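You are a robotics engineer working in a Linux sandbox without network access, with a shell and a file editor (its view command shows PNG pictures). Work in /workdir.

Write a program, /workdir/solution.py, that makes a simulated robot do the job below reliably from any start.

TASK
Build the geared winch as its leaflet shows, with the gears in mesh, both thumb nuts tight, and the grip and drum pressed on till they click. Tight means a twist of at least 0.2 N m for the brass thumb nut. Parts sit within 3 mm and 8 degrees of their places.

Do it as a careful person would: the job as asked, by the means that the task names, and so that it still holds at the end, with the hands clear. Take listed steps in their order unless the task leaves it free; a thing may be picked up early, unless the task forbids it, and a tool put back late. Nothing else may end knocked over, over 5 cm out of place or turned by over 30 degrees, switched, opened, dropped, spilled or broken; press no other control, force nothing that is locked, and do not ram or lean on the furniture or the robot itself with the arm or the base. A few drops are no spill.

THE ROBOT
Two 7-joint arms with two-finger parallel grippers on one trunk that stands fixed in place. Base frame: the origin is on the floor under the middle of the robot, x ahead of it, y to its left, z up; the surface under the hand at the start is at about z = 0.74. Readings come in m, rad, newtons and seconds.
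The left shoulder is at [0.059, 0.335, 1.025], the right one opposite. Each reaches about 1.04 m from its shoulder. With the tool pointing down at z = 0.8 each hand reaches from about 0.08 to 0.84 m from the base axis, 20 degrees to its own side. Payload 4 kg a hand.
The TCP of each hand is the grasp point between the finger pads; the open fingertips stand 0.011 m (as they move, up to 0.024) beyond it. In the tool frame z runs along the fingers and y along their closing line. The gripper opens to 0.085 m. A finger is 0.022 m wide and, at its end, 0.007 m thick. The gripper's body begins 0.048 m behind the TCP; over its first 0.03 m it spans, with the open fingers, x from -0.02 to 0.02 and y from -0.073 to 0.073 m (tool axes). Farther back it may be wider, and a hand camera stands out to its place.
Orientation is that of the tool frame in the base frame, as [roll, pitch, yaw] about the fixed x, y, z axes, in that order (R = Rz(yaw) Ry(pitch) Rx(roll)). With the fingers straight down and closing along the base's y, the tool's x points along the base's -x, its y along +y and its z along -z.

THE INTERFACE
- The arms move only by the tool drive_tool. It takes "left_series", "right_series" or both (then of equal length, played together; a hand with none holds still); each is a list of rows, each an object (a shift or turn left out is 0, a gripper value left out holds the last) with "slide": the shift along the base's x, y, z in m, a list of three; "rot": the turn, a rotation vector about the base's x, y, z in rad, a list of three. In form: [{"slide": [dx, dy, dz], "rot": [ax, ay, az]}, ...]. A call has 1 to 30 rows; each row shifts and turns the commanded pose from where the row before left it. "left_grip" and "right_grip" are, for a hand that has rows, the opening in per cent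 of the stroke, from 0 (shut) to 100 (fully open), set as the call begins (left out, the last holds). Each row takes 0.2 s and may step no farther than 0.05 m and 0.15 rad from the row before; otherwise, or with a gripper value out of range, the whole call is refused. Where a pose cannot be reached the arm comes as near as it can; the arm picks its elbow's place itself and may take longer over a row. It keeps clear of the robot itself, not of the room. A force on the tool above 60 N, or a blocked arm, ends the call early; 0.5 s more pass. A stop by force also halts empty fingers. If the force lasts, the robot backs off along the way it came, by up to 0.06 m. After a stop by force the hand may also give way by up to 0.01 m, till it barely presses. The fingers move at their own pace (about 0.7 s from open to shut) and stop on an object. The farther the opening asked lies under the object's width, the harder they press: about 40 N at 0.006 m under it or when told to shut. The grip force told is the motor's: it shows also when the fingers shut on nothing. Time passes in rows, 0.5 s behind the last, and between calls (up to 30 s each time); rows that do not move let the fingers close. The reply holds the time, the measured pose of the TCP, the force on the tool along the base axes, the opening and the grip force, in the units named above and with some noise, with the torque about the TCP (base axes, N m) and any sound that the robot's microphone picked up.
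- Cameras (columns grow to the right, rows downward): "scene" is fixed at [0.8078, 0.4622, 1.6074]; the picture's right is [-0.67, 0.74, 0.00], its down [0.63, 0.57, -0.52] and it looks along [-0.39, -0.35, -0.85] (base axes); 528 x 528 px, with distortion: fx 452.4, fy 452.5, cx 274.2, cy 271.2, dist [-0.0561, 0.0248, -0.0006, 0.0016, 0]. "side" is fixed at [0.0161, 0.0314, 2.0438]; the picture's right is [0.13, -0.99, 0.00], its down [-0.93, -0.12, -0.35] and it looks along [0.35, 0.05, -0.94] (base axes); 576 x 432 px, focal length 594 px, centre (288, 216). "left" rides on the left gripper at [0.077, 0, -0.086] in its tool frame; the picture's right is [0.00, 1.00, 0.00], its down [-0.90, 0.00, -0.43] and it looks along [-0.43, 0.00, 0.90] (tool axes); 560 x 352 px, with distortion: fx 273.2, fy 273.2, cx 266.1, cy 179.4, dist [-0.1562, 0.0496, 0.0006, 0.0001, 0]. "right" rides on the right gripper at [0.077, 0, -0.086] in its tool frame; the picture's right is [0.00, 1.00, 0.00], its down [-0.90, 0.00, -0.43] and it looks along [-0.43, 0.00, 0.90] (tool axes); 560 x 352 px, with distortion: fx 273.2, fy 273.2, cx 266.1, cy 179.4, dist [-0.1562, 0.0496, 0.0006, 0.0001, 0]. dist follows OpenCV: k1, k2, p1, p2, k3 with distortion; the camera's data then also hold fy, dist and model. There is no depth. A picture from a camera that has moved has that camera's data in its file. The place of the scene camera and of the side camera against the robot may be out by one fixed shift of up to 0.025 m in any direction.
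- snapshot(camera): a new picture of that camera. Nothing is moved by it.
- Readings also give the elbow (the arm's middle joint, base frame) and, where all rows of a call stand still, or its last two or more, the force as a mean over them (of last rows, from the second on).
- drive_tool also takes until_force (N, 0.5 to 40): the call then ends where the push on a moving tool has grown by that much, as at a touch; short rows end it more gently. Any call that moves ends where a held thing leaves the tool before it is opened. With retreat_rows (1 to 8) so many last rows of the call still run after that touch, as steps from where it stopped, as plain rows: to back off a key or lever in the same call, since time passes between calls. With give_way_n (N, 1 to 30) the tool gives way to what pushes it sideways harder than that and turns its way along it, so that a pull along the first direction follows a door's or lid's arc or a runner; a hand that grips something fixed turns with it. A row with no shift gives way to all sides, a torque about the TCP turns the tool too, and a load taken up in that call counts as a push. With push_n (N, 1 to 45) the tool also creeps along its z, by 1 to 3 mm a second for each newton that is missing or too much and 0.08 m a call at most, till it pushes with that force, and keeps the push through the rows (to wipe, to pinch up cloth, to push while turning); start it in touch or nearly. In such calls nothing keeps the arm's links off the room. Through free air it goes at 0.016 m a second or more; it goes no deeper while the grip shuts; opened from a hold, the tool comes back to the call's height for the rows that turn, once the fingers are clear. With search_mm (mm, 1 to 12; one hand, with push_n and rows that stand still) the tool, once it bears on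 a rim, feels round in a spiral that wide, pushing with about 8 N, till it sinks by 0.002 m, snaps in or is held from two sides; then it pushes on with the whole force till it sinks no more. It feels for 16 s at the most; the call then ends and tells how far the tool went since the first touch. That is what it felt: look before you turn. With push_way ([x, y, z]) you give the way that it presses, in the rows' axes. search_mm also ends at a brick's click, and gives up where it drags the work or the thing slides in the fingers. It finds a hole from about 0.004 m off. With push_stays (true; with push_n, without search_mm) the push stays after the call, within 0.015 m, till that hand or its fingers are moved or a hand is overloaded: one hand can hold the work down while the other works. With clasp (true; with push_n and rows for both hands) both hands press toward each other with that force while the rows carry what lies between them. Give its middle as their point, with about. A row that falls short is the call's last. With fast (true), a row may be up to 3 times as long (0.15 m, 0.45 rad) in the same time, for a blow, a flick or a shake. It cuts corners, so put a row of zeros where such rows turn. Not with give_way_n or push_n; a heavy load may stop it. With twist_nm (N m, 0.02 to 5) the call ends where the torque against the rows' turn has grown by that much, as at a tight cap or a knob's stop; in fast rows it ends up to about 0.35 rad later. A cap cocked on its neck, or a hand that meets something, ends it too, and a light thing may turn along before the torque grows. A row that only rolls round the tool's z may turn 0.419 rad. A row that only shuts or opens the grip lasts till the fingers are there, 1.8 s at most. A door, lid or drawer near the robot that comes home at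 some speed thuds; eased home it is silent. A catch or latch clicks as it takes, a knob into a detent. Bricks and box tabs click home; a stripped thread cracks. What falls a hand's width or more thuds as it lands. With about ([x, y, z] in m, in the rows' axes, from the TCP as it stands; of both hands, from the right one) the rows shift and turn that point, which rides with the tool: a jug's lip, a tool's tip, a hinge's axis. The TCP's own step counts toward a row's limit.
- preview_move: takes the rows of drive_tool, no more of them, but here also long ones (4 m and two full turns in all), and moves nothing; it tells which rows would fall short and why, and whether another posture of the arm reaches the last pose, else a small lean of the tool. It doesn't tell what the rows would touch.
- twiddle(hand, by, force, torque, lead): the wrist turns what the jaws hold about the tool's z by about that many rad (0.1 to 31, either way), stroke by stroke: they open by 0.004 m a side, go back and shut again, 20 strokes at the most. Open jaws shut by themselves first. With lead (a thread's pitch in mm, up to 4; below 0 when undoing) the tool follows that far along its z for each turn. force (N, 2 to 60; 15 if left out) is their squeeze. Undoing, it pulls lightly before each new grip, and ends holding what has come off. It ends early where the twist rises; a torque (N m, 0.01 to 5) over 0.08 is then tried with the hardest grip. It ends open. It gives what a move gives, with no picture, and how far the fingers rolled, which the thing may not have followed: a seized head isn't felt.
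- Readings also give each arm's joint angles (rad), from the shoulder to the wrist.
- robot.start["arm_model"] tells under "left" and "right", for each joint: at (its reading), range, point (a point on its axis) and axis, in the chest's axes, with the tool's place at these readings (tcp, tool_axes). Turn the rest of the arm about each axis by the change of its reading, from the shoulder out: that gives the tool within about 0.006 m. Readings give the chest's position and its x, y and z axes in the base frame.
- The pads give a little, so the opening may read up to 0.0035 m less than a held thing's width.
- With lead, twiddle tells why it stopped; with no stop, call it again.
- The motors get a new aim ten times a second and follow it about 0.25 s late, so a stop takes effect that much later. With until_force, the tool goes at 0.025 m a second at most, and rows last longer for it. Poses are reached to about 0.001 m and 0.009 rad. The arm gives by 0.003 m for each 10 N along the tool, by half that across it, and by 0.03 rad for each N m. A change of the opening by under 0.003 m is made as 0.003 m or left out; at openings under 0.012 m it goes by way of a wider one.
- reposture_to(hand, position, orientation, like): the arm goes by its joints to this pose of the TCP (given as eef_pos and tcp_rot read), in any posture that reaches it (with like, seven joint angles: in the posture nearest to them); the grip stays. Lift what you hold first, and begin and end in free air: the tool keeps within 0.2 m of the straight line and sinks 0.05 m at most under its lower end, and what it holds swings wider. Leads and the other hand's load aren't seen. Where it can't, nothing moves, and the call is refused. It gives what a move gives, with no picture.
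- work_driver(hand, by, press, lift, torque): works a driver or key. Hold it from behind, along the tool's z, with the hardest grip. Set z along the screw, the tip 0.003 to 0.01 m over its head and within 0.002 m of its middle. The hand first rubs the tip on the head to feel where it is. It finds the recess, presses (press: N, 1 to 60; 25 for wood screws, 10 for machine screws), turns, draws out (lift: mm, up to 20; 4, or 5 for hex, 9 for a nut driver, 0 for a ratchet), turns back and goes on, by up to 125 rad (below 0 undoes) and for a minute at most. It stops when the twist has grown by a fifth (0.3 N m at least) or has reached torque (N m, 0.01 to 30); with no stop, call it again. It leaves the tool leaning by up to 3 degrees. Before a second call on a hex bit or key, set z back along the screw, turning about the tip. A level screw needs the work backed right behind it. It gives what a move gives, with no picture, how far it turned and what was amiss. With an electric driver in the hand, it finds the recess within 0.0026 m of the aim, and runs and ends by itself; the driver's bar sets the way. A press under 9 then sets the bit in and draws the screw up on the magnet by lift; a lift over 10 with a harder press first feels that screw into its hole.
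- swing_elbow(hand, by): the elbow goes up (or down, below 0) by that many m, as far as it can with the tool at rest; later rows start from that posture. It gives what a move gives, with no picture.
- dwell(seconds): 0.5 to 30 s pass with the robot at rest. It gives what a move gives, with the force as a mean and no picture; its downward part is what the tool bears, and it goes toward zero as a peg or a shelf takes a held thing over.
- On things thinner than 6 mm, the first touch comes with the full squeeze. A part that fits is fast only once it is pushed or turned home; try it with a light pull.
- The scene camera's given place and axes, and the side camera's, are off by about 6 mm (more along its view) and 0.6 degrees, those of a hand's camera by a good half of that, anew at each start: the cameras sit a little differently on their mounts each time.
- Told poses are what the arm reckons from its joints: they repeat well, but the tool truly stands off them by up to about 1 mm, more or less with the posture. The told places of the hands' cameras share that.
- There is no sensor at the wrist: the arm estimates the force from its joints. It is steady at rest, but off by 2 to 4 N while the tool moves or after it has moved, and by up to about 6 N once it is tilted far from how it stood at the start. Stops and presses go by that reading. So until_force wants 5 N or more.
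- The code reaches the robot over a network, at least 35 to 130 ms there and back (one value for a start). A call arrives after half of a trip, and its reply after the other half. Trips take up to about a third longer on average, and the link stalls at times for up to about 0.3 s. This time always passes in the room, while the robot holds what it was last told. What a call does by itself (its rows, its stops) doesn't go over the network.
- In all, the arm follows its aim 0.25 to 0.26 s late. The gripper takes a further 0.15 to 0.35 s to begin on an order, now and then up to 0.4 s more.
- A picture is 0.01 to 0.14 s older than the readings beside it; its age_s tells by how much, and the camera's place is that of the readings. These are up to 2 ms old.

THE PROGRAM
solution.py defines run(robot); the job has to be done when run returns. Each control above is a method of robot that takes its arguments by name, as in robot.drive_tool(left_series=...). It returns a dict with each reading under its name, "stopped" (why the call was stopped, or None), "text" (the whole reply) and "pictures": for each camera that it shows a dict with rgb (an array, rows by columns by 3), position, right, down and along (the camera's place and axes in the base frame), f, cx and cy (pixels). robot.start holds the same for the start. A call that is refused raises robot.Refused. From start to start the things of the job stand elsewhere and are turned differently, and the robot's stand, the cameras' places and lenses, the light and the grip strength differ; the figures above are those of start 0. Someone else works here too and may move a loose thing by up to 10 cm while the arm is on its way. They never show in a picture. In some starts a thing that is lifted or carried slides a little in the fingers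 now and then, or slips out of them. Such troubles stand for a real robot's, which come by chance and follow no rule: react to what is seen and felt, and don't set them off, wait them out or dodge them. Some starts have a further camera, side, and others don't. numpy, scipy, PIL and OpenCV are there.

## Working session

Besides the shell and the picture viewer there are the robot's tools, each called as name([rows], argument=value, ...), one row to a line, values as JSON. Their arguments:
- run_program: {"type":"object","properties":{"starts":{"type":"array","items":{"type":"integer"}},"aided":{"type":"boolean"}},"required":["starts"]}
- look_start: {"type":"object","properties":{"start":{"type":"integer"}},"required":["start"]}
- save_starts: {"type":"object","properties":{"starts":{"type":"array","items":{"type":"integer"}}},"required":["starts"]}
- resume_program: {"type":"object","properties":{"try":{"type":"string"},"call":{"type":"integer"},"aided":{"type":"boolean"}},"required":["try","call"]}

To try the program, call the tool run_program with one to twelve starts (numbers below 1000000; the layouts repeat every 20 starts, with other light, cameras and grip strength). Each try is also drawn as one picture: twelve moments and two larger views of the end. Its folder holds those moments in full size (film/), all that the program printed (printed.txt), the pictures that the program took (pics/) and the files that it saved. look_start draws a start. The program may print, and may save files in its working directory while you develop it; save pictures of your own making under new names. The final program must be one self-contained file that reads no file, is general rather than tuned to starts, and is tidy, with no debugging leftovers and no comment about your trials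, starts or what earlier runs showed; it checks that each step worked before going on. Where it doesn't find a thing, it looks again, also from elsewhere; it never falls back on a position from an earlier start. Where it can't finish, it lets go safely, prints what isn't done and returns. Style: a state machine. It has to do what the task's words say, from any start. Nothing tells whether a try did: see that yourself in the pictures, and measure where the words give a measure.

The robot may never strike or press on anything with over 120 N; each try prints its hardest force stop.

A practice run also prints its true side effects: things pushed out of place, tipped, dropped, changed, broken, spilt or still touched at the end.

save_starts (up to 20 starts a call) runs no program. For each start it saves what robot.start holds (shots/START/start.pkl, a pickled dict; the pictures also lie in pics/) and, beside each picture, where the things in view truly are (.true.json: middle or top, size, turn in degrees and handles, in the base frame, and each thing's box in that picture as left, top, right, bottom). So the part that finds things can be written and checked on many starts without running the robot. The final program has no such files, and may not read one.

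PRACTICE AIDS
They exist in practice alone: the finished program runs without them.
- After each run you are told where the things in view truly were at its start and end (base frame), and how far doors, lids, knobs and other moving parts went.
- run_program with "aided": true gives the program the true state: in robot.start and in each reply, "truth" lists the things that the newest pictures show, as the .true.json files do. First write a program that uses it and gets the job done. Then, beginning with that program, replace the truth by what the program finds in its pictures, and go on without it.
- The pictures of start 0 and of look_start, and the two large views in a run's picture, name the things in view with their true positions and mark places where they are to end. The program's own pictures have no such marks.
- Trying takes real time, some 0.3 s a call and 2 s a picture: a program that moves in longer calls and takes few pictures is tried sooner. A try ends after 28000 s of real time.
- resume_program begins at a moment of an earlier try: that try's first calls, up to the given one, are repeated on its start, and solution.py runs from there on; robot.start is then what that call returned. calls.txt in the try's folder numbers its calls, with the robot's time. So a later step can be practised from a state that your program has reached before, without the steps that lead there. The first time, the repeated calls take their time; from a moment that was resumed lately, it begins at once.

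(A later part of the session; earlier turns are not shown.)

```bash
cd /workdir && cat src/40_kit.py src/42_plate.py src/44_find.py src/46_check.py
```

```text
# ---------------------------------------------------------------- the kit
# Its axes: the origin is the middle of the plate's top, and y runs to the DRIVE end.

TABLE_Z = 0.74
BOARD_Z = TABLE_Z + 9 * MM
PLATE_Z = BOARD_Z + 14 * MM
AXLE_Y = (54.9, 18.3, -18.3, -54.9)
STUD_Y = (100.0, -100.0)
PLATE = Slab(80, 232, 14, 0, [(y, 4.1) for y in AXLE_Y])
PLATE_HOLE = Hole(4.1)
DRIVE_LABEL = np.array([-33.5, 55.0, 0]) * MM
BOARD = Slab(310, 760, 9, 0)
BOARD_ON_PLATE = at_mm(-45, 0, -14)
RACK_SLOTS = [at_mm(-135, y, -14) for y in (164, 198, 232, 266)]
RACK_DEPTH = 13 * MM
RACKED_AXLE = Solid([(13, 37.2, 4, 0), (37.2, 38, 3.3, 0)])  # what shows of it
BRIDGE_REST = at_mm(-130, 0, -5)
RACK = box_mm((-149, -121), (149, 281), (-60, -1))
SURFACES = [
    box_mm((-235, 700), (-900, 900), (-120, -23)),  # table
    box_mm((-200, 110), (-380, 380), (-60, -14)),  # board
    box_mm((-48, 48), (-124, 124), (-60, 0)),  # plate in its cleats
]
FIXTURES = [
    RACK,
    *(box_mm((-154, -106), (y - 6, y + 6), (-60, -1)) for y in (-75, 75)),  # the bridge's rests
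    *(box_mm((0, 0), (y, y), (0, 48), 4) for y in STUD_Y),
    box_mm((-900, 900), (-900, -620), (-60, 900)),  # wall
]
LITTER = box_mm((-235, 700), (-900, 900), (-120, 37))  # as high as a loose part can stand
LEAFLET = Block(Pose(rot=turn([0, 30 * DEG, 0])) @ at_mm(85, 0, 150), np.array([85, 212, 165]) * MM)
LEAFLET_UNKNOWN = box_mm((125, 400), (-600, 600), (-60, 250))


@dataclass(frozen=True)
class Waist:
    """Where a part may be held: its width and heights in mm, and the ways round it (degrees) that jaws may close."""
    width: float
    low: float
    high: float
    ways: range = range(0, 360, 15)


@dataclass(frozen=True, eq=False)
class Kind:
    name: str
    colour: str
    shape: object
    waists: list
    reversible: bool = False


WHEEL_RIM = Waist(51.1, 0, 8)


def plain_ring(name, colour, height, radius, bore):
    return Kind(name, colour, Solid([(0, height, radius, 0)], bore), [Waist(2 * radius, 0, height)], True)


def double_gear(colour):
    return Kind(colour + " double gear", colour, Solid([(0, 8, 25.7, 24), (8, 17, 13.9, 12)], 4.3),
                [Waist(26.9, 8, 17, range(15, 360, 30)), WHEEL_RIM])


AXLE = plain_ring("axle", "steel", 38, 4, 0)
SHORT_SPACER = plain_ring("short spacer", "white", 9, 7.75, 4.3)
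TALL_SPACER = plain_ring("tall spacer", "white", 18, 7.75, 4.3)
PILLAR = plain_ring("pillar", "black", 29, 8.75, 4.3)
GREEN_GEAR, BLUE_GEAR = double_gear("green"), double_gear("blue")
PINION = Kind("red pinion", "red", Solid([(0, 8, 13.9, 12), (8, 40, 7, 0), (40, 50, 5, 0)], 4.3, True),
              [Waist(14, 8, 39)])
OUTPUT_GEAR = Kind("yellow output gear", "yellow", Solid([(0, 8, 25.7, 24), (8, 22, 7, 0), (22, 32, 5, 0)], 4.3, True),
                   [Waist(14, 8, 21), WHEEL_RIM])
BRIDGE = Kind("bridge", "white", Slab(28, 226, 7, 7, [(100, 4.55), (54.9, 7.6), (-54.9, 7.6), (-100, 4.55)]),
              [Waist(28, 0, 7, range(90, 360, 180))])
NUT = Kind("thumb nut", "brass", Solid([(0, 4, 8, 0), (4, 13, 12.75, 0)], 4.0), [Waist(25.5, 4, 13)])
GRIP = Kind("red grip", "red", Solid([(0, 14.8, 14.8, 0), (14.8, 16, 13.6, 0)], 5.2, True), [Waist(29.6, 1, 15)])
DRUM = Kind("drum", "yellow", Solid([(0, 3, 16.8, 0), (3, 19, 11.5, 0), (19, 22, 16.8, 0)], 5.2, True),
            [Waist(33.6, 0, 22)])
LOOK_ALIKES = [(SHORT_SPACER, TALL_SPACER), (PINION, GRIP), (OUTPUT_GEAR, DRUM, NUT)]


@dataclass(frozen=True, eq=False)
class Step:
    """A part's place on the plate (mm): the heights of its foot where it meets its peg, rests and is home."""
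    kind: Kind
    y: float
    entry: float
    rest: float
    home: float
    meshes: bool = False
    fastening: str = ""


STEPS = [
    *(Step(AXLE, y, 0, -11, -11) for y in AXLE_Y),
    Step(SHORT_SPACER, AXLE_Y[2], 27, 0, 0),
    Step(TALL_SPACER, AXLE_Y[3], 27, 0, 0),
    Step(PINION, AXLE_Y[0], 27, 0, 0),
    Step(GREEN_GEAR, AXLE_Y[1], 27, 0, 0, meshes=True),
    Step(BLUE_GEAR, AXLE_Y[2], 27, 9, 9, meshes=True),
    Step(OUTPUT_GEAR, AXLE_Y[3], 27, 18, 18, meshes=True),
    *(Step(PILLAR, y, 48, 0, 0) for y in STUD_Y),
    Step(BRIDGE, 0, 50, 29, 29),
    *(Step(NUT, y, 48, 43, 36, fastening="screw") for y in STUD_Y),
    Step(GRIP, AXLE_Y[0], 50, 43, 42, fastening="press"),
    Step(DRUM, AXLE_Y[3], 50, 43, 42, fastening="press"),
]


@dataclass(eq=False)
class Part:
    kind: Kind
    pose: Pose

    @property
    def middle(self):
        return self.pose.apply(UP * self.kind.shape.height / 2)

    def distance(self, point):
        return np.linalg.norm((self.middle - point)[:2])


# ---------------------------------------------------------------- finding the plate and the camera mounts

def hole_likeness(view, grid):
    """On a grid of 1 mm: how much darker an 8 mm spot is than all that lies round it."""
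    pixels = view.project(grid)
    grey = view.sample(view.smooth.mean(2), pixels) + 10
    ring = np.zeros((17, 17), np.uint8)
    cv2.circle(ring, (8, 8), 8, 1)
    spot = cv2.GaussianBlur(grey, (0, 0), 1.8)
    return (1 - spot / cv2.erode(cv2.GaussianBlur(grey, (0, 0), 1.0), ring)) * view.inside(pixels, 8)


def hole_is_open(views, place):
    grid = level_grid(Pose(place), 12 * MM, 12 * MM, MM)
    return np.mean([hole_likeness(view, grid)[9:16, 9:16].max() for view in views]) > 0.3


def find_plate(view):
    """The base plate's pose from its row of four holes and its DRIVE label, or None."""
    grid = level_grid(Pose([0.55, 0, PLATE_Z]), 0.35, 0.45, MM)
    likeness = hole_likeness(view, grid)
    peaks = (likeness > 0.2) & (likeness == ndimage.maximum_filter(likeness, 9))
    spots = grid[peaks]
    span, best = (AXLE_Y[0] - AXLE_Y[-1]) * MM, (None, 0.25)
    for first, last in np.argwhere(abs(np.linalg.norm(spots[:, None] - spots, axis=-1) - span) < 5 * MM):
        row = np.linspace(spots[first], spots[last], 4)
        if np.linalg.norm(row[:, None] - spots, axis=-1).min(1).max() > 2.5 * MM:
            continue
        along = row[0] - row[-1]
        pose = Pose(row.mean(0), turn(UP * np.arctan2(-along[0], along[1])))
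        labels = pose.apply([DRIVE_LABEL, -DRIVE_LABEL])
        colours = [view.sample(view.smooth, view.project(level_grid(Pose(p, pose.rot), 3 * MM, 12 * MM, MM)))
                   .mean((0, 1)) + 1 for p in labels]
        if colours[0][0] / colours[0][1] > 1.15 * colours[1][0] / colours[1][1]:
            pose, match = fit(PLATE, [view], pose, [5 * MM, 5 * MM, 10 * MM, 0.01, 0.01, 0.03], (4, 3, 3, 2, 1.5))
            best = max(best, (pose, match), key=lambda pair: pair[1])
    return best[0]


def plate_hole_pixels(view, plate):
    """{hole's index: pixel of its centre} for the plate's holes that show clearly."""
    grid = level_grid(plate, 30 * MM, 85 * MM, MM)
    likeness = np.clip(hole_likeness(view, grid), 0, 0.4)
    votes = sum(likeness[15:46, 70 + round(y):101 + round(y)] for y in AXLE_Y)
    shift = (np.array([*np.unravel_index(votes.argmax(), votes.shape), 15]) - 15) * MM
    found = {}
    for index, hole in enumerate(plate.apply(PLATE.holes + shift)):
        pose, match = fit(PLATE_HOLE, [view], Pose(hole), [3 * MM, 3 * MM, 1e-6, 1e-6, 1e-6, 1e-6], (4, 3, 2, 2, 2))
        if match > 0.5 and view.inside(view.project(pose.pos), 12):
            found[index] = view.project(pose.pos)
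    return found


def calibrate(views, plate):
    """The camera's mount and the plate's pose that explain all views, with the typical miss in pixels."""
    seen = [(view, plate_hole_pixels(view, plate)) for view in views]
    seen = [(view, holes) for view, holes in seen if len(holes) >= 3]
    if len(seen) < 5:
        return np.zeros(6), plate, np.inf

    def plate_at(x):
        return Pose([*(plate.pos[:2] + x[6:8] * MM), PLATE_Z + x[8] * MM], turn(UP * x[9] * MM) @ plate.rot)

    def misses(x):
        holes = plate_at(x).apply(PLATE.holes)
        for view in views:
            view.correct(x[:6] * MM)
        pixel = [view.project(holes[list(found)]) - list(found.values()) for view, found in seen]
        return np.r_[np.concatenate(pixel).ravel(), x[:3] * 0.05, x[3:6] * 0.04, x[8] * 0.5]

    best = least_squares(misses, np.zeros(10))
    best = least_squares(misses, best.x, loss="soft_l1", f_scale=0.3)
    return best.x[:6] * MM, plate_at(best.x), np.sqrt(np.mean(misses(best.x)[:-7] ** 2))


# ---------------------------------------------------------------- finding the parts

LEANING = np.array([3 * MM, 3 * MM, 2 * MM, 0.2, 0.2, 0.2])
RESTING = np.array([3 * MM, 3 * MM, 1e-6, 1e-5, 1e-5, 0.2])


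def allow_for_board(view, plate):
    board = plate @ BOARD_ON_PLATE
    grid = level_grid(board, 145 * MM, 370 * MM, 5 * MM).reshape(-1, 3)
    view.balance(grid[(abs(plate.inverse().apply(grid)[:, :2]) > [50 * MM, 130 * MM]).any(1)])
    corners = board.apply(BOARD.lumps[0][:4])
    view.discount(np.concatenate([line(a, b, 700)[0] for a, b in zip(corners, np.roll(corners, 1, 0))]))


def ground(plate, points, margin=0.0):
    """The height of table, board or plate under the points, with board and plate larger by a margin."""
    on_board = (abs((plate @ BOARD_ON_PLATE).inverse().apply(points)[..., :2]) < BOARD.half + margin).all(-1)
    on_plate = (abs(plate.inverse().apply(points)[..., :2]) < PLATE.half + margin).all(-1)
    return np.where(on_plate, PLATE_Z, np.where(on_board, BOARD_Z, TABLE_Z))


def mosaic(views, colour, grid):
    """The mean likeness to a colour, at the grid's points, in the views that show them."""
    total, count = np.zeros(grid.shape[:2], np.float32), np.full(grid.shape[:2], 1e-3, np.float32)
    for view in views:
        pixels = view.project(grid)
        shown = view.shows(pixels)
        total += view.sample(view.tints[colour], pixels) * shown
        count += shown
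    return total / count


def white_pattern(views, frame, half_sizes, stencil, headings):
    """(score, pose) where a stencil of +1 for white and -1 for not white, in cells of 2 mm, fits best."""
    grid = level_grid(frame, *half_sizes, 2 * MM)
    white, side = mosaic(views, "white", grid), int(np.hypot(*stencil.shape)) | 1
    weights = np.where(stencil > 0, 1 / (stencil > 0).sum(), -1 / (stencil < 0).sum()).astype(np.float32)
    found, centre = [], (np.array(stencil.shape[::-1]) - 1) / 2
    for heading in headings:
        warp = cv2.getRotationMatrix2D(centre.tolist(), heading / DEG, 1.0)
        warp[:, 2] += side // 2 - centre
        score = cv2.filter2D(white, -1, cv2.warpAffine(weights, warp, (side, side)), borderType=cv2.BORDER_CONSTANT)
        at = np.unravel_index(score.argmax(), score.shape)
        found.append((score[at], Pose(grid[at], frame.rot).spun(heading)))
    return max(found, key=lambda pair: pair[0])


def find_leaflet(views, plate):
    """The pose of the leaflet's foot (x into the leaflet), or None."""
    stencil = np.pad(np.ones((6, 210)), ((6, 0), (6, 6)), constant_values=-1)
    score, pose = white_pattern(views, plate @ at_mm(230, 0, -23), (0.13, 0.5), stencil, np.arange(-30, 31) * DEG)
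    return pose if score > 0.4 else None


def blobs(kind, views, plate):
    """Places where a patch of the part's colour and size stands out, clearest first."""
    grid = level_grid(plate @ at_mm(20, 0, -6), 0.26, 0.52, 2 * MM)
    likeness = mosaic(views, kind.colour, grid)
    size = 0.6 * kind.shape.radius / (2 * MM)
    score = cv2.GaussianBlur(likeness, (0, 0), size) - cv2.GaussianBlur(likeness, (0, 0), 2.2 * size)
    peaks = (score > 0.06) & (score == ndimage.maximum_filter(score, 9))
    return grid[peaks][np.argsort(-score[peaks])]


def agreement(view, kind, pose, shifts):
    """How well the picture's colours and edges agree with the part, for each shift of its pose."""
    middle = Part(kind, pose).middle
    moves = view.project(middle + shifts) - view.project(middle)
    lumps = [np.clip(view.project(pose.apply(lump)), -50, view.size + 50) for lump in kind.shape.lumps]
    corner = np.floor(np.concatenate(lumps).min(0)).astype(int) - 6
    size = np.ceil(np.concatenate(lumps).max(0)).astype(int) + 7 - corner
    body = np.zeros(size[::-1], np.uint8)
    for lump in lumps:
        cv2.fillConvexPoly(body, cv2.convexHull(np.round((lump - corner) * 16).astype(np.int32)), 1, shift=4)
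    ring = cv2.dilate(body, cv2.getStructuringElement(cv2.MORPH_ELLIPSE, (9, 9))) - body
    stencil = np.zeros((*body.shape, 3), np.float32)
    stencil[..., 0] = 0.5 * (body / body.sum() - ring / ring.sum())
    _, pixels, normals = edges_in(view, kind.shape, pose)
    doubled = np.c_[normals[:, 0] ** 2 - normals[:, 1] ** 2, 2 * normals[:, 0] * normals[:, 1]]
    columns, rows = np.clip(np.round(pixels - corner).astype(int), 0, size - 1).T
    np.add.at(stencil[..., 1:], (rows, columns), doubled / max(len(pixels), 1))
    first = np.floor(moves.min(0)).astype(int)
    window = (size + np.ceil(moves.max(0)).astype(int) - first + 1).tolist()
    cut = np.c_[np.eye(2), -(corner + first)]
    evidence = np.dstack([cv2.warpAffine(image, cut, window) for image in (view.tints[kind.colour], view.edges)])
    return view.sample(cv2.matchTemplate(evidence, stencil, cv2.TM_CCORR), moves - first)


def best_shift(kind, views, pose, shifts):
    """(score, pose) after the shift at which the part agrees best with the views."""
    score = np.mean([agreement(view, kind, pose, shifts) for view in views], axis=0)
    return score.max(), pose.shifted(shifts[score.argmax()])


def guesses(kind, views, plate, near, reach, step):
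    """(score, pose) for each attitude of a round part that rests within `reach` of a place, best first."""
    spread = level_grid(Pose(), reach, reach, 0.8 * MM).reshape(-1, 3)
    shifts = np.concatenate([spread + np.outer(ground(plate, near + spread, margin) - BOARD_Z, UP)
                             for margin in (-6 * MM, 3 * MM)])
    found = []
    for rot in kind.shape.attitudes(step):
        if not kind.reversible or rot[2, 2] > -1e-6:
            foot = near - rot[:, 2] * kind.shape.height / 2
            pose = Pose([*foot[:2], BOARD_Z - (kind.shape.hull @ rot[2]).min()], rot)
            found.append(best_shift(kind, views, pose, shifts))
    return sorted(found, key=lambda pair: -pair[0])


def refine(kind, views, pose, slack):
    """(score, pose) after fitting the part's edges, for a gear over all ways that its teeth may stand."""
    shape = kind.shape
    for _ in range(2 if shape.teeth > 1 else 0):
        starts = [pose.spun(k * 2 * np.pi / 96) for k in range(96 // shape.teeth)]
        pose, _ = max((fit(shape, views, start, slack, (4, 3, 2)) for start in starts), key=lambda pair: pair[1])
    pose, match = fit(shape, views, pose, slack)
    return match + 0.5 * best_shift(kind, views, pose, np.zeros((1, 3)))[0], pose


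def pinpoint(kind, views, plate, rough):
    """(score, exact pose) of such a part where a rough one lies; standing and lying are likelier than leaning."""
    if kind is BRIDGE:
        levels = [Pose([*rough.pose.pos[:2], z], turn(UP * rough.pose.heading))
                  for z in ((plate @ BRIDGE_REST).pos[2], ground(plate, rough.middle, 3 * MM))]
        ranked = [fit(kind.shape, views, pose, RESTING, (8, 6, 4, 3))[0] for pose in levels]
        trials = [(pose, slack, bonus) for pose in ranked for slack, bonus in ((RESTING, 0.2), (LEANING, 0.0))]
    else:
        ranked = [pose for _, pose in guesses(kind, views, plate, rough.middle, 14 * MM, 15 * DEG)]
        trials = [(pose, LEANING, 0.0) for pose in ranked[:6]]
        for tilt in (0, np.pi / 2, np.pi):
            trials += [(pose, RESTING, 0.2) for pose in ranked if abs(pose.tilt - tilt) < 0.01][:1]
    fitted = [refine(kind, views, pose, slack) for pose, slack, _ in trials]
    lengths = np.array([sum(len(edges_in(view, kind.shape, pose)[0]) for view in views) + 1 for _, pose in fitted])
    odds = [bonus - 0.15 * (pose.tilt > 2) for pose, _, bonus in trials]
    return fitted[np.argmax(np.array([score - 0.4 for score, _ in fitted]) * np.sqrt(lengths / lengths.max()) + odds)]


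def identify(rough, views, plate, wanted):
    """(score, exact pose) of a part; the score is 0 where another of the wanted kinds fits the pictures better."""
    kind = rough.kind
    if kind is AXLE and any(rough.distance((plate @ slot).pos) < 5 * MM for slot in RACK_SLOTS):
        taken = hole_is_open(views, rough.pose.pos + UP * RACK_DEPTH)
        return float(not taken), fit(RACKED_AXLE, views, rough.pose, RESTING)[0]
    score, pose = pinpoint(kind, views, plate, rough)
    rivals = [rival for group in LOOK_ALIKES if kind in group for rival in group if rival in wanted - {kind}]
    return score * all(pinpoint(rival, views, plate, rough)[0] < score + 0.1 for rival in rivals), pose


def sightings(kind, views, plate, ruled_out):
    """(score, part) for all that may be a part of this kind in a survey."""
    if kind is BRIDGE:
        stencil = np.pad(np.ones((14, 113)), 4, constant_values=-1)
        score, top = white_pattern(views, plate @ at_mm(-90, 0, 0), (0.2, 0.34), stencil, np.arange(-90, 90, 2) * DEG)
        return [(score, Part(kind, top.shifted(-UP * 5 * MM)))]
    found = []
    for place in [place for place in blobs(kind, views, plate) if not ruled_out(kind, place)][:10]:
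        showing = [view for view in views if view.shows(view.project(place), 15)]
        showing.sort(key=lambda view: np.linalg.norm(view.pos - place))
        if showing:
            score, pose = guesses(kind, showing[:3], plate, place, 10 * MM, 30 * DEG)[0]
            found.append((score, Part(kind, pose)))
    return found


def likeliest(kinds, seen):
    """One part for each of the kinds, each at a place of its own, chosen from (score, part) pairs."""
    places, best = [], {}
    for score, part in sorted(seen, key=lambda pair: -pair[0]):
        place = next((k for k, other in enumerate(places) if other.distance(part.middle) < 17 * MM), len(places))
        places += [part] * (place == len(places))
        best.setdefault((part.kind, place), (score, part))
    scores = np.array([[best.get((kind, place), [0])[0] for place in range(len(places))] for kind in kinds], ndmin=2)
    pairs = zip(*linear_sum_assignment(np.where(scores > 0.25, scores, 0), maximize=True))
    return [best[kinds[row], place][1] for row, place in pairs if scores[row, place] > 0.25]


def find_on_peg(step, views, seat, highest):
    """(score, pose) of a step's part at its seat, or up to so far above it."""
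    if step.kind is AXLE:
        return float(not hole_is_open(views, seat.pos - UP * step.rest * MM)), seat
    heights = np.arange((step.home - step.rest - 1) * MM, highest, MM)
    spread = level_grid(Pose(), 0.8 * MM, 0.8 * MM, 0.8 * MM).reshape(-1, 3)
    _, pose = best_shift(step.kind, views, seat, np.concatenate([spread + UP * height for height in heights]))
    return refine(step.kind, views, pose, np.array([0.3 * MM, 0.3 * MM, MM, 0.005, 0.005, 0.2]))
```

```bash
cd /workdir && cat src/50_hand.py src/60_arm.py src/70_room.py; cat devwrap.py devlay.py devcfg.py mk.sh ed.py dv.py
```

```text
# ---------------------------------------------------------------- the hand, and ways to hold a part

STROKE = 85 * MM
CAMERA_ON_TOOL = np.array([77, 0, -86]) * MM


def fingertip(opening):
    """How far beyond the TCP the fingers end."""
    return np.sqrt((57.15 * MM) ** 2 - (opening / 2 - 4.9 * MM) ** 2) - 33.2 * MM


def shell(x, y, z, step):
    """Points on the faces of a box, from its (low, high) along each axis in mm."""
    ticks = [np.linspace(low, high, int(np.ceil((high - low) / step)) + 1) for low, high in (x, y, z)]
    points = np.stack(np.meshgrid(*ticks), -1).reshape(-1, 3)
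    return points[((points == points.min(0)) | (points == points.max(0))).any(1)] * MM


HOUSING = np.concatenate([
    shell((-20, 20), (-73, 73), (-100, -48), 12),  # gripper's body
    shell((30, 102), (-28, 28), (-125, -83), 12),  # camera
    shell((-58, -20), (-30, 30), (-125, -83), 12),  # box opposite the camera
    shell((-48, 48), (-48, 48), (-260, -100), 12),  # wrist
])


@lru_cache
def finger_points(narrow, wide):
    """The room that the fingers take as they go between two openings."""
    tip, inner, outer = fingertip(narrow) / MM, narrow / 2 / MM, wide / 2 / MM
    finger = np.concatenate([shell((-11, 11), (inner, outer + 7), (tip - 6, tip), 3.2),
                             shell((-11, 11), (inner, outer + 13.5), (tip - 38, tip - 6), 5.5),
                             shell((-15, 15), (inner + 7, outer + 32), (tip - 65, tip - 38), 6.5)])
    return np.concatenate([finger, finger * [1, -1, 1]])


def hand_block(tool):
    return box_mm((0, 0), (0, 0), (-400, 25), 105).placed(tool)


@dataclass(frozen=True)
class Grasp:
    """The tool's pose at a part, the waist between its jaws, the opening to come and go with, and the drawback."""
    tool: Pose
    waist: Waist
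    opening: float
    cost: float

    @property
    def fingers(self):
        return finger_points(self.waist.width * MM, self.opening)


@dataclass(eq=False)
class Load(Part):
    """A held part; its pose is in the tool's axes."""
    grasp: Grasp


def grasps_at(shape, waist, leans, drawback):
    """Ways to hold a waist across the y axis; good ones have long contact with the pads, little lean and roomy jaws."""
    width, length = waist.width * MM, waist.high - waist.low
    tip = fingertip(width)
    contact = np.outer(np.arange(waist.low + 0.25, waist.high, 0.5), UP * MM)
    wider = [block for block in shape.blocks if block.radius > width / 2 + MM]
    for lean, side, depth in product(leans, range(-9, 10, 3), np.arange(length + 6, 2, -1.5 if length < 25 else -3)):
        rot = turn([0, lean * DEG, 0]) @ pointing_down(0)
        height = waist.high - depth if abs(lean) <= 90 else waist.low + depth
        tool = Pose(np.array([side, 0, height]) * MM - rot[:, 2] * tip, rot)
        across, _, along = tool.inverse().apply(contact).T
        touch = 0.5 * np.sum((abs(across) < 9.5 * MM) & (along < tip) & (along > tip - 28 * MM))
        if touch >= 4 and clearance(wider, tool.apply(finger_points(width, width + 12 * MM)), MM) >= MM:
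            cost = drawback + 2 * ramp(touch, min(18, length), 3) ** 2 + (lean / 35) ** 2 + (side / 9) ** 2
            yield from (Grasp(tool, waist, width + 12 * MM, cost), Grasp(tool, waist, width + 7 * MM, cost + 0.8))


@lru_cache
def grasps(kind, most_lean):
    """All ways to hold a part that lean no more than so many degrees off its axis, best first."""
    leans = range(-most_lean, most_lean + 1, 10)
    found = [grasp for rank, waist in enumerate(kind.waists) for grasp in grasps_at(kind.shape, waist, leans, 3 * rank)]
    return sorted(found, key=lambda grasp: grasp.cost)


# ---------------------------------------------------------------- an arm

class Setback(Exception):
    """Something did not go as planned; the state machine decides how to go on."""


class Arm:
    def __init__(self, robot, hand):
        self.robot, self.hand, self.reply = robot, hand, robot.start
        self.side = 1 if hand == "left" else -1
        self.kinematics = Kinematics(robot.start["arm_model"][hand], np.array(robot.start["chest position"]))
        self.home = Pose([0.3, 0.38 * self.side, 1.0], pointing_down(np.pi))
        self.aim = self.pose  # the commanded pose, from which rows count
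        self.mount = np.zeros(6)
        self.plate = None  # where the plate is by this arm's readings
        self.load = None
        self.clicks = 0

    def reading(self, name):
        return np.array(self.reply[f"{self.hand}_{name}"])

    @property
    def pose(self):
        return Pose(self.reading("eef_pos"), Rotation.from_euler("xyz", self.reading("tcp_rot")).as_matrix())

    @property
    def points(self):
        """The hand and its load, in the tool's axes."""
        opening = round(float(self.reading("opening")), 3)
        carried = [self.load.pose.apply(self.load.kind.shape.hull)] if self.load else []
        return np.concatenate([finger_points(opening, opening), HOUSING, *carried])

    def grips(self, waist):
        return -3.8 * MM < self.reading("opening") - waist.width * MM < 2 * MM

    def joints_for(self, pose):
        """Joint angles for a pose that is not too far over on the other arm's side, or None."""
        return self.kinematics.solve(pose) if pose.pos[1] * self.side > -0.25 else None

    def note(self, reply, aim=None):
        """Take in a reply; returns whether the call ran to its end."""
        self.reply = reply
        self.aim = self.pose if aim is None or reply["stopped"] else aim
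        self.clicks += bool(re.search(r"heard:.*(snap|click)", reply["text"]))
        if self.load and not self.grips(self.load.grasp.waist):
            self.load = None
            raise Setback("the part has left the fingers")
        return not reply["stopped"]

    def drive(self, rows, aim=None, **options):
        return self.note(self.robot.drive_tool(**{f"{self.hand}_series": rows}, **options), aim)

    def glide(self, goal, step=15 * MM, **options):
        """Go straight to a pose."""
        shift, spin = goal.pos - self.aim.pos, turn_vector(goal.rot @ self.aim.rot.T)
        count = int(np.clip(np.ceil(max(np.linalg.norm(shift) / step, np.linalg.norm(spin) / 0.1)), 1, 29))
        rows = [{"slide": (shift / count).tolist(), "rot": (spin / count).tolist()}] * count
        return self.drive(rows + [{}], goal, **options)

    def roll_to(self, goal):
        """The turn about the tool's z that brings the last joint to its angle at a pose."""
        return (self.joints_for(goal)[6] - self.reading("joint angles")[6]) * self.kinematics.signs[6]

    def swing(self, goal):
        """Go by the joints to a pose, with the elbow up; a mere roll is quicker in rows."""
        joints, roll = self.joints_for(goal), self.roll_to(goal)
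        if abs(roll) > 0.3 and np.allclose(self.aim.spun(roll).apply(HOUSING), goal.apply(HOUSING), 0, 8 * MM):
            roll += wrap((self.aim.inverse() @ goal).heading - roll)
            count = int(abs(roll) / 0.3) + 1
            arrived = self.drive([{"rot": (self.aim.axis * roll / count).tolist()}] * count + [{}], self.aim.spun(roll))
        else:
            orientation = Rotation.from_matrix(goal.rot).as_euler("xyz").tolist()
            arrived = self.note(self.robot.reposture_to(hand=self.hand, position=goal.pos.tolist(),
                                                        orientation=orientation, like=joints.tolist()), goal)
        if not arrived:
            raise Setback(self.reply["stopped"])

    def push_down(self, force, **options):
        self.drive([{}] * 5, push_n=force, push_way=[0, 0, -1], **options)

    def open(self, opening):
        self.load = None
        self.drive([{}], self.aim, **{f"{self.hand}_grip": float(np.clip(100 * opening / STROKE, 0, 100))})

    def shut(self):
        self.open(0.0)

    def look(self):
        self.drive([{}], self.aim)
        picture = self.robot.snapshot(camera=self.hand)["pictures"][self.hand]
        return View(picture, self.mount, self.pose.apply(CAMERA_ON_TOOL))


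# ---------------------------------------------------------------- the room, and planning moves in it

TIGHT = 1.2 * MM
ROOMY = 12 * MM
HOVER_Z = 0.875


@dataclass(frozen=True)
class Choice:
    """A tool pose to work at, its drawback, and how far above its rest a part is let go there."""
    tool: Pose = None
    cost: float = np.inf
    drop: float = 0.0


@dataclass(frozen=True)
class Seat:
    """A part's pose at rest, the spins about its axis (degrees) that do as well, and its depth on a peg or in a hole."""
    pose: Pose
    spins: range
    depth: float = 0.0

    def choices(self, load):
        drops = np.arange(0, max(self.depth - 5 * MM, MM), 3 * MM)[:6]
        tools = [self.pose.spun(spin * DEG) @ load.pose.inverse() for spin in self.spins]
        return [Choice(tool.shifted(UP * drop), drop / (3 * MM) + 0.1 * abs(tool.rot[0, 0]), drop)
                for tool in tools for drop in drops]


@dataclass(frozen=True)
class Spot:
    """A free place on the board, where a part is set down as nearly upright as the grasp allows."""
    point: np.ndarray

    def choices(self, load):
        for pitch in range(-60, 61, 10):
            rot = pointing_down(0) @ turn([0, pitch * DEG, 0])
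            held = Part(load.kind, Pose(rot=rot) @ load.pose)
            tool = Pose(-np.array([*held.middle[:2], held.pose.apply(load.kind.shape.hull)[:, 2].min()]), rot)
            for yaw in range(0, 360, 30):
                yield Choice(Pose(self.point).spun(yaw * DEG) @ tool, held.pose.tilt / (4 * DEG) + abs(pitch) / 60)


class Room:
    def __init__(self, arms):
        self.arms = arms
        self.plate = Pose([0.45, 0, PLATE_Z])
        self.leaflet = None
        self.loose = []
        self.built = {}

    def fixed(self, blocks):
        return [block.placed(self.plate) for block in blocks]

    def things(self, without=None):
        """All that stands on the bench, as blocks."""
        parts = [part for part in [*self.loose, *self.built.values()] if part is not without]
        leaflet = LEAFLET.placed(self.leaflet) if self.leaflet else LEAFLET_UNKNOWN.placed(self.plate)
        return [leaflet, *self.fixed(FIXTURES), *(b.placed(part.pose) for part in parts for b in part.kind.shape.blocks)]

    def in_the_way(self, arm):
        """What a travelling hand keeps clear of."""
        hands = [hand_block(other.pose) for other in self.arms if other is not arm]
        return [*self.fixed([LITTER]), *hands, *self.things()]

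    def clear_of_all(self, arm, tool, way, points):
        """The nearest pose along a way at which a hand is in free air."""
        blocks = self.in_the_way(arm)
        poses = (tool.shifted(way * distance) for distance in np.arange(0, 0.2, 5 * MM))
        return next((pose for pose in poses if clearance(blocks, pose.apply(points), 1) > ROOMY + 3 * MM),
                    tool.shifted(way * 0.08))

    def routes(self, arm, goal):
        """Lists of poses by which the arm can swing to a goal, lowest and shortest first."""
        if arm.joints_for(goal) is None:
            return
        here, roll, blocks, points = arm.aim, arm.roll_to(goal), self.in_the_way(arm), arm.points
        margin = min(clearance(blocks, pose.apply(points), ROOMY) for pose in (here, goal)) - 4 * MM

        @lru_cache(None)
        def is_clear(*ends):
            start, end = (arm.reading("joint angles") if pose is here else arm.joints_for(pose) for pose in ends)
            if start is None or end is None:
                return False
            count = int(abs(end - start) @ [80, 80, 40, 60, 30, 30, 10]) + 2
            poses = (arm.kinematics.forward(joints)[0] for joints in np.linspace(end, start, count, endpoint=False))
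            return all(clearance(blocks, pose.apply(points), ROOMY) >= margin for pose in poses)

        def detours(pose):
            inward = unit((arm.kinematics.shoulder - pose.pos) * [1, 1, 0])
            steps = ((0.02, 0), (0.05, 0), (0.05, 0.06), (0.1, 0.03), (0.16, 0.1))
            return [[], *([pose.shifted(UP * up + inward * back)] for up, back in steps)]

        starts = [(rank, first + rolled) for rank, first in enumerate(detours(here))
                  for rolled in [[[here, *first][-1].spun(roll)]] * int(abs(roll) > 0.5) + [[]]]
        hubs = [(0, []), (7, [Pose([0.38, (here.pos[1] + goal.pos[1]) / 2, 1.0], arm.home.rot)])]
        for legs in sorted(product(starts, hubs, enumerate(detours(goal))), key=lambda legs: sum(leg[0] for leg in legs)):
            stops = [stop for _, leg in legs for stop in leg] + [goal]
            if all(is_clear(*pair) for pair in pairwise([here, *stops])):
                yield stops

    def viewpoint(self, arm, point, back, yaw, pitch=0):
        """A free pose that points the tool at a place from a distance, leaning no more than it must; or None."""
        across = np.cross(UP, unit((point - arm.kinematics.shoulder) * [1, 1, 0]))
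        blocks = self.in_the_way(arm)
        for farther, lean in product((0, 0.03), (0, -10, 10, -20, 20, -30)):
            rot = turn(across * lean * DEG) @ pointing_down(yaw * DEG) @ turn([0, pitch * DEG, 0])
            pose = Pose(point - (back + farther) * rot[:, 2], rot)
            if arm.joints_for(pose) is not None and clearance(blocks, pose.apply(arm.points), ROOMY) >= ROOMY:
                return pose
        return None

    def viewpoints(self, arm, point, back):
        """Poses round a place: first two that see it from opposite sides, then the most different others."""
        poses = [pose for yaw in range(0, 360, 30) if (pose := self.viewpoint(arm, point, back, yaw))]
        eye = {pose: unit(pose.apply(CAMERA_ON_TOOL) - point) for pose in poses}
        roll = {pose: abs(arm.roll_to(pose)) for pose in poses}
        pairs = combinations(sorted(poses, key=roll.get), 2)
        chosen = list(max(pairs, default=poses, key=lambda pair: np.linalg.norm(eye[pair[0]] - eye[pair[1]])
                          - 0.02 * roll[pair[0]] - 0.3 * abs(eye[pair[0]][2] - eye[pair[1]][2])))
        while len(chosen) < min(4, len(poses)):
            chosen.append(max(poses, key=lambda pose: min(np.linalg.norm(eye[pose] - eye[c]) for c in chosen)))
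        return chosen

    def resting_places(self, kind, near):
        """Places where a part can be put by, to be taken up afresh; the roomiest first."""
        if kind is BRIDGE:
            return [Seat(self.plate @ BRIDGE_REST, range(0, 360, 180))]
        spots = level_grid(self.plate @ at_mm(-30, 0, -14), 0.1, 0.34, 20 * MM).reshape(-1, 3)
        blocks = [*self.things(), *self.fixed(SURFACES[2:])]
        room = np.min([block.distance(spots + UP * 5 * MM) for block in blocks], axis=0)
        best = np.argsort(0.05 * np.linalg.norm(spots - near, axis=1) - np.minimum(room, 70 * MM))
        return [Spot(spot) for spot in spots[best[:9:4]]]


class Planner:
    """Chooses how a hand takes a part and how it stands to put it down."""

    def __init__(self, room, part=None):
< truncated lines 319-339 >
        return best if best.tool else Choice()

    def pick(self, arm, part, grasp, limit):
        kind, ends = part.kind, [part.pose]
        if kind.reversible:
            ends.append(part.pose @ Pose(UP * kind.shape.height, turn([np.pi, 0, 0])))
        tools = [end.spun(way * DEG) @ grasp.tool for end in ends for way in grasp.waist.ways]
        choices = [Choice(tool, ((np.pi - tool.tilt) / (35 * DEG)) ** 2 + 0.1 * abs(tool.rot[0, 0]) + 3 * tool.rot[2, 1] ** 2)
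                   for tool in tools if tool.tilt > 115 * DEG]
        return self.best(arm, choices, grasp.fingers, limit, backwards=True)

    def place(self, arm, load, goal, limit=np.inf):
        return self.best(arm, goal.choices(load), load.grasp.fingers, limit)

    def plan(self, arm, part, goal):
        """The grasp that suits both the part and the goal best, or None."""
        best, limit = None, np.inf
        for grasp in grasps(part.kind, 60 if isinstance(goal, Seat) or part.kind.reversible else 180):
            if grasp.cost > limit - 0.25:
                break
            pick = self.pick(arm, part, grasp, limit - grasp.cost)
            if pick.tool:
                load = Load(part.kind, grasp.tool.inverse().spun(-grasp.waist.ways[0] * DEG), grasp)
                place = self.place(arm, load, goal, limit - grasp.cost - pick.cost)
                if place.tool:
                    limit = grasp.cost + pick.cost + place.cost
                    best = Grasp(pick.tool, grasp.waist, grasp.opening, limit)
        return best


# ======== DEV WRAPPER
import pickle as _pk, builtins as _bi, time as _tm, traceback as _tb
_log=open('log.txt','w'); np.set_printoptions(precision=1,suppress=True,linewidth=220)
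def _L(*a): _bi.print(*a,file=_log,flush=True)
def print(*a): _L('!!',_D.n,*a); _bi.print(_D.n,*a)
_T0=_tm.time()
class _D: n=0; shots=[]; state=''; B=None; truth=None; override=True; drops=set(); rng=np.random.default_rng(1)
class _Proxy:
    def __init__(s,r): s._r=r; s.start=r.start; s.Refused=r.Refused
    def __getattr__(s,name):
        def call(**k):
            _D.n+=1
            try: r=getattr(s._r,name)(**k)
            except s.Refused as e: _L('  ',_D.n,name,'REFUSED',str(e)[:200]); raise
            h=k.get('hand') or k.get('camera') or ('left' if 'left_series' in k else 'right')
            if name=='snapshot':
                a=[a for a in _D.B.arms if a.hand==h][0]; _D.truth=r.get('truth'); p=dict(r['pictures'][h]); p['rgb']=cv2.imencode('.png',p['rgb'])[1]
                _D.shots.append(dict(n=_D.n,tag='%s %d %s'%(_D.state,17-len(_D.B.todo),_D.B.step.kind.name),hand=h,pic=p,pos=a.reading('eef_pos'),rot=a.reading('tcp_rot'),truth=_D.truth,mount=a.mount,plate=(_D.B.room.plate.pos,_D.B.room.plate.rot),aplate=a.plate and (a.plate.pos,a.plate.rot),load=a.load and (a.load.pose.pos,a.load.pose.rot)))
                return r
            ex=[l for l in r['text'].split('\n') if not l.startswith(('left_','right_','chest','time','stopped','left joints','right joints'))]
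            o={a:b for a,b in k.items() if a in('until_force','push_n','search_mm','left_grip','right_grip')}
            if r['stopped'] or ex or 'push_n' in o or k.get(h+'_grip')==0:
                _L('  ',_D.n,name[:5],h[0],'t%.0f'%r['time'],np.array(r[h+'_eef_pos'])*1e3,'F',np.array(r[h+'_ft_force']),'w%.1f'%(r[h+'_opening']*1e3),*['%s=%.0f'%(a[:5],b) for a,b in o.items()],(r['stopped'] or '').replace('the force on the tool changed by as much as was asked','FELT').split('; the commanded')[0][:130],*ex)
            return r
        return call
def _tr(kind,p):
    T=[t for t in _D.truth or [] if kind.name.split()[-1] in t['name'] and (kind.name.split()[0] in t['name'])]
    if not T: return ''
    t=min(T,key=lambda t:np.linalg.norm(np.array(t['centre'])-p)); return 'err %s tilt %s'%((p-t['centre'])*1e3,t['tilt'])
def _spy(name,fmt):
    f=globals()[name]
    def g(*a,**k):
        t=_tm.process_time(); r=f(*a,**k); _L('    %s %.1fs'%(name,_tm.process_time()-t),fmt(a,r)); return r
    globals()[name]=g
def _pp(k,p): return '%s tilt %.0f hd %.1f %s'%(Part(k,p).middle*1e3,p.tilt/DEG,p.heading/DEG,_tr(k,Part(k,p).middle))
_spy('calibrate',lambda a,r:'%d views %s %s hd %.1f rms %.2f'%(len(a[0]),r[0]*1e3,r[1].pos*1e3,r[1].heading*1e3,r[2]))
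_spy('pinpoint',lambda a,r:'%s %.2f %s'%(a[0].name,r[0],_pp(a[0],r[1])))
_spy('identify',lambda a,r:'%s %d views %.2f %s'%(a[0].kind.name,len(a[1]),r[0],_pp(a[0].kind,r[1]) if a[0].kind is AXLE else ''))
_spy('likeliest',lambda a,r:'; '.join('%s %s'%(p.kind.name[:6],(p.middle[:2]*1e3).round()) for p in r)+' of %d'%len(a[0]))
_spy('find_leaflet',lambda a,r:r and '%s %.0f'%(r.pos*1e3,r.heading/DEG))
_spy('find_on_peg',lambda a,r:'%.2f d %s %s'%(r[0],(r[1].pos-a[2].pos)*1e3,_pp(a[0].kind,r[1])))
_fop=find_on_peg
def find_on_peg(step,views,seat,highest):
    r=_fop(step,views,seat,highest)
    T=[t for t in _D.truth or [] if step.kind.name.split()[-1] in t['name'] and np.linalg.norm((t['centre']-seat.pos)[:2])<.004]
    if T and _D.override:
        z=T[0]['centre'][2]-step.kind.shape.height/2-PLATE_Z
        if (r[0]<.25 or (r[1].pos[2]-PLATE_Z>(step.home+4)*MM and (_D.B.fastened or not step.fastening))) and z<(step.home+2 if _D.B.fastened or not step.fastening else 50)*MM:
            print('FALSE ALARM',step.kind.name,r[0],r[1].pos-seat.pos); return 1,Pose([*seat.pos[:2],z+PLATE_Z],seat.rot)
    return r
_plan=Planner.plan
def _plan2(s,arm,part,goal):
    t=_tm.process_time(); r=_plan(s,arm,part,goal)
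    if _D.state=='pick' or not r: _L('    plan %.1fs'%(_tm.process_time()-t),arm.hand,r and 'lean %.0f tip %s open %.0f cost %.2f tooltilt %.0f'%(np.arccos(min(1,abs(r.tool.axis@part.pose.axis)))/DEG,part.pose.inverse().apply(r.tool.apply(UP*fingertip(r.waist.width*MM)))*1e3,r.opening*1e3,r.cost,180-r.tool.tilt/DEG))
    return r
Planner.plan=_plan2
def _hook(name):
    f=getattr(Builder,name)
    def g(s):
        _D.state=name
        if name in('locate','survey','recover','screw','press','finish','put_by'):
            _L(_D.n,name.upper(),17-len(s.todo),s.todo[0].kind.name if s.todo else '','t%.0f real%.0f'%(s.arm.reply['time'],_tm.time()-_T0))
        k=17-len(s.todo)
        if name=='lower' and 'truth' in s.robot.start:
            s.arm.look(); _L('    in hand',_pp(s.arm.load.kind,s.arm.pose@s.arm.load.pose))
        if name=='carry' and k in _D.drops:
            _D.drops.remove(k); a=s.arm; way=(s.seat().pose.pos-a.aim.pos)*[1,1,0]; fr=_D.rng.uniform(.1,.8)
            g=s.room.clear_of_all(a,a.aim.shifted(way*fr),UP,a.points); a.glide(g); _L('FORCED DROP',fr,g.pos*1e3)
            a.glide(g.shifted(unit(way)*.03),10*MM,**{a.hand+'_grip':(a.load.grasp.waist.width+5)/.85})
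        r=f(s)
        if name=='lower': _L('    lower end let_go %.1f drop %.0f'%(s.let_go*1e3,s.place.drop*1e3))
        return r
    setattr(Builder,name,g)
for _s in State:
    if _s is not State.END: _hook(_s.name.lower())
def run(robot):
    _D.B=Builder(_Proxy(robot))
    if 'truth' in robot.start:
        T=np.array([t['centre'][:2] for t in robot.start['truth']]); lay=max(_LAY,key=lambda n:sum(np.linalg.norm(T-c,axis=1).min()<.002 for c in _LAY[n])/len(_LAY[n]))
        _D.drops=set(_DROPS.get(lay,())); _D.rng=np.random.default_rng(lay+_SEED); _L('layout',lay,_D.drops)
    try: _D.B.run()
    except Exception: _L(_tb.format_exc()); _bi.print(_tb.format_exc()[-600:])
    finally:
        for i in range(0,len(_D.shots),90): _pk.dump(_D.shots[i:i+90],open('shots%d.pkl'%(i//90),'wb'))
_LAY={0: [[0.439, 0.475], [0.529, 0.305], [0.635, 0.001], [0.571, -0.133], [0.428, -0.079], [0.501, -0.24], [0.724, 0.387], [0.648, 0.068], [0.415, 0.115], [0.372, 0.175], [0.593, 0.287], [0.409, -0.21]], 1: [[0.429, 0.373], [0.282, 0.331], [0.562, -0.331], [0.565, -0.148], [0.365, -0.15], [0.283, -0.258], [0.524, 0.254], [0.585, 0.237], [0.365, 0.015], [0.302, 0.087], [0.62, 0.32], [0.458, -0.331]], 2: [[0.431, 0.207], [0.466, 0.032], [0.751, -0.216], [0.745, -0.331], [0.542, -0.22], [0.43, -0.131], [0.721, 0.235], [0.723, 0.32], [0.515, -0.035], [0.613, 0.145], [0.68, 0.151], [0.488, -0.358]], 3: [[0.233, 0.066], [0.429, 0.168], [0.548, -0.317], [0.543, -0.253], [0.408, -0.328], [0.463, -0.224], [0.535, 0.407], [0.52, 0.135], [0.315, 0.015], [0.282, 0.351], [0.541, 0.074], [0.248, -0.171]], 4: [[0.423, 0.388], [0.568, 0.212], [0.73, -0.059], [0.764, -0.203], [0.594, -0.243], [0.489, -0.26], [0.774, 0.055], [0.754, 0.161], [0.515, 0.065], [0.575, 0.457], [0.787, 0.362], [0.466, -0.052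]], 5: [[0.379, 0.368], [0.472, 0.416], [0.651, 0.0], [0.646, -0.263], [0.375, -0.209], [0.475, -0.108], [0.666, 0.409], [0.647, 0.279], [0.415, 0.065], [0.471, 0.114], [0.654, 0.096], [0.513, -0.206]], 6: [[0.592, 0.297], [0.426, 0.055], [0.644, -0.258], [0.679, -0.132], [0.585, -0.137], [0.487, -0.27], [0.644, 0.456], [0.665, 0.283], [0.465, 0.065], [0.594, 0.363], [0.7, 0.205], [0.389, -0.161]], 7: [[0.405, 0.134], [0.407, 0.362], [0.518, -0.338], [0.59, -0.299], [0.377, -0.215], [0.289, -0.27], [0.588, 0.325], [0.6, 0.275], [0.365, -0.035], [0.478, 0.111], [0.595, 0.204], [0.303, -0.09]], 8: [[0.412, 0.251], [0.387, 0.064], [0.689, -0.091], [0.708, -0.302], [0.379, -0.136], [0.571, -0.264], [0.704, 0.084], [0.676, 0.183], [0.465, 0.015], [0.576, 0.217], [0.682, 0.409], [0.498, -0.265]], 9: [[0.305, 0.236], [0.503, 0.254], [0.573, -0.123], [0.518, -0.37], [0.333, -0.38], [0.288, -0.118], [0.574, 0.093], [0.527, 0.311], [0.365, -0.085], [0.285, 0.162], [0.525, 0.138], [0.417, 0.009]], 10: [[0.367, 0.022], [0.539, 0.261], [0.633, -0.164], [0.592, -0.439], [0.377, -0.279], [0.472, -0.299], [0.674, 0.18], [0.619, 0.309], [0.415, -0.085], [0.472, 0.263], [0.652, 0.257], [0.527, -0.418]], 11: [[0.411, 0.219], [0.343, 0.101], [0.516, -0.223], [0.61, -0.368], [0.381, -0.266], [0.226, -0.08], [0.5, 0.136], [0.532, 0.065], [0.315, -0.085], [0.397, 0.308], [0.516, 0.192], [0.454, -0.32]], 12: [[0.503, 0.31], [0.403, 0.247], [0.673, -0.199], [0.722, -0.375], [0.387, -0.288], [0.379, -0.387], [0.679, 0.127], [0.667, -0.069], [0.465, -0.085], [0.398, 0.075], [0.7, 0.177], [0.41, -0.019]], 13: [[0.513, 0.085], [0.415, 0.277], [0.697, 0.022], [0.678, -0.209], [0.522, -0.344], [0.612, -0.333], [0.646, 0.246], [0.667, 0.06], [0.465, -0.035], [0.532, 0.342], [0.697, 0.24], [0.399, 0.003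]], 14: [[0.469, 0.474], [0.366, 0.435], [0.621, -0.071], [0.625, 0.134], [0.562, -0.238], [0.361, -0.225], [0.63, 0.018], [0.632, 0.263], [0.415, 0.115], [0.348, 0.269], [0.662, 0.501], [0.477, -0.04]], 15: [[0.362, 0.243], [0.445, 0.241], [0.622, 0.127], [0.639, -0.108], [0.336, 0.083], [0.418, -0.311], [0.652, 0.376], [0.638, 0.277], [0.415, 0.015], [0.531, 0.403], [0.706, 0.298], [0.428, -0.195]], 16: [[0.231, 0.291], [0.364, 0.049], [0.493, -0.299], [0.576, -0.296], [0.247, 0.006], [0.411, -0.3], [0.532, 0.241], [0.55, 0.147], [0.315, 0.015], [0.238, 0.161], [0.497, 0.173], [0.355, -0.173]], 17: [[0.4, 0.357], [0.324, 0.347], [0.518, -0.219], [0.518, -0.064], [0.426, -0.177], [0.331, -0.208], [0.531, 0.41], [0.57, 0.3], [0.365, 0.115], [0.481, 0.358], [0.58, 0.431], [0.286, 0.063]], 18: [[0.377, 0.193], [0.443, 0.406], [0.638, -0.075], [0.638, -0.255], [0.49, -0.276], [0.374, -0.288], [0.633, 0.172], [0.598, 0.223], [0.415, 0.065], [0.509, 0.402], [0.6, 0.278], [0.461, 0.005]], 19: [[0.463, 0.303], [0.605, 0.317], [0.75, -0.214], [0.683, -0.212], [0.481, -0.212], [0.456, -0.127], [0.669, 0.316], [0.721, 0.201], [0.515, -0.035], [0.649, 0.168], [0.749, 0.127], [0.463, 0.085]]}
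_SEED=0
_DROPS={3:(1,4,6,8,10,13,15),5:(2,5,7,9,12,14,16),13:(0,6,7,9,11,13,16),18:(3,6,8,9,12,14,15),19:(1,7,8,9,12,13,15,16)}
#!/bin/bash
# mk.sh [dev|extra files]
cd /workdir; if [ -z "$1" ]; then cat src/*.py > solution.py; else cat src/*.py "$@" > solution.py; fi; cd /tmp && python -c "exec(open('/workdir/solution.py').read())"; python -m pyflakes /workdir/solution.py 2>/dev/null | head
def sub(p,a,b):
    p='/workdir/'+p; s=open(p).read(); assert s.count(a)==1,(p,a,s.count(a)); open(p,'w').write(s.replace(a,b))
def between(p,a,b,new):
    p='/workdir/'+p; s=open(p).read(); assert s.count(a)==1,(p,a,s.count(a)); i=s.index(a); j=s.index(b,i+len(a)) if b else len(s); open(p,'w').write(s[:i]+new+s[j:])
H,A,R,M,F,K,C='src/50_hand.py','src/60_arm.py','src/70_room.py','src/80_machine.py','src/44_find.py','src/40_kit.py','src/46_check.py'
import glob,pickle,sys
for f in sorted(glob.glob('/workdir/src/[0-8]*.py')): exec(compile(open(f).read(),f,'exec'))
from mont import mont
np.set_printoptions(precision=3,suppress=True,linewidth=200)
def mkview(s,mount):
    R=Rotation.from_euler('xyz',s['rot']).as_matrix()
    v=View(s['pic'],mount,np.array(s['pos'])+R@[0.077,0,-0.086]); v.shot=s; return v
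def ortho(v,c,half,res,grid=10,U=(0,-1,0),W=(-1,0,0)):
    a=np.arange(-half[0],half[0],res); b=np.arange(-half[1],half[1],res)
    A,B=np.meshgrid(a,b); X=np.array(c)+A[...,None]*MM*np.array(U)+B[...,None]*MM*np.array(W)
    px=v.project(X); o=cv2.remap(v.rgb,px.astype(np.float32),None,cv2.INTER_CUBIC).clip(0,255)[...,::-1].astype(np.uint8).copy()
    for g in np.arange(-600,600,grid):
      for h in np.arange(-600,600,grid):
        if abs(g)<half[0] and abs(h)<half[1]: cv2.circle(o,(int(round((g+half[0])/res)),int(round((h+half[1])/res))),1,(255,0,255) if g and h else (255,255,0),-1)
    return o
def overlay(v,items,c,half=50,scale=4):
    px=v.project(np.array(c)); 
    A=np.array([[scale,0,(half-px[0])*scale],[0,scale,(half-px[1])*scale]])
    o=cv2.warpAffine(v.rgb,A,(int(2*half*scale),)*2,flags=cv2.INTER_CUBIC).clip(0,255)[...,::-1].astype(np.uint8).copy()
    for sh,po in items:
        for p in edges_in(v,sh,po)[1]:
            q=A@[p[0],p[1],1]; cv2.circle(o,(int(q[0]*16),int(q[1]*16)),14,(255,0,255) ,-1,cv2.LINE_AA,4)
    return o
TT=pickle.load(open('/workdir/truth.pkl','rb')); CAL=pickle.load(open('/workdir/cal.pkl','rb'))
STARTS=[22,24,26,27,28,29,30,31,32,35,36,37]
def load(s):
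    S=pickle.load(open(glob.glob('/workdir/runs/00[56]_start%d/shots.pkl'%s)[0],'rb'))
    V=[mkview(q,CAL[s,q['hand']][0]) for q in S]
    P=Pose((CAL[s,'left'][1]+CAL[s,'right'][1])/2*[1,1,0]+UP*PLATE_Z)
    for v in V: allow_for_board(v,P)
    return V,P

KN={'short spacer':SHORT_SPACER,'tall spacer':TALL_SPACER,'red drive pinion':PINION,'green double gear':GREEN_GEAR,'blue double gear':BLUE_GEAR,'yellow output gear':OUTPUT_GEAR,'bridge pillar':PILLAR,'brass thumb nut':NUT,'red drive grip':GRIP,'yellow winding drum':DRUM,'steel axle':AXLE}
def mid(k,p): return p.apply(UP*k.shape.height/2)
def shots(run):
    S=[]
    for f in sorted(glob.glob('/workdir/runs/%s/shots[0-9]*.pkl'%run)): S+=pickle.load(open(f,'rb'))
    for s in S:
        if s['pic']['rgb'].ndim<3: s['pic']['rgb']=cv2.imdecode(s['pic']['rgb'],1)
    return S
def sview(s,tool=False):
    R=Rotation.from_euler('xyz',s['rot']).as_matrix(); T=Pose(s['pos'],R)
    v=View(s['pic'],s['mount'],T.apply(CAMERA_ON_TOOL)); v.shot=s; v.tool=T
    if not tool: allow_for_board(v,Pose(*s['plate']))
    return v
```

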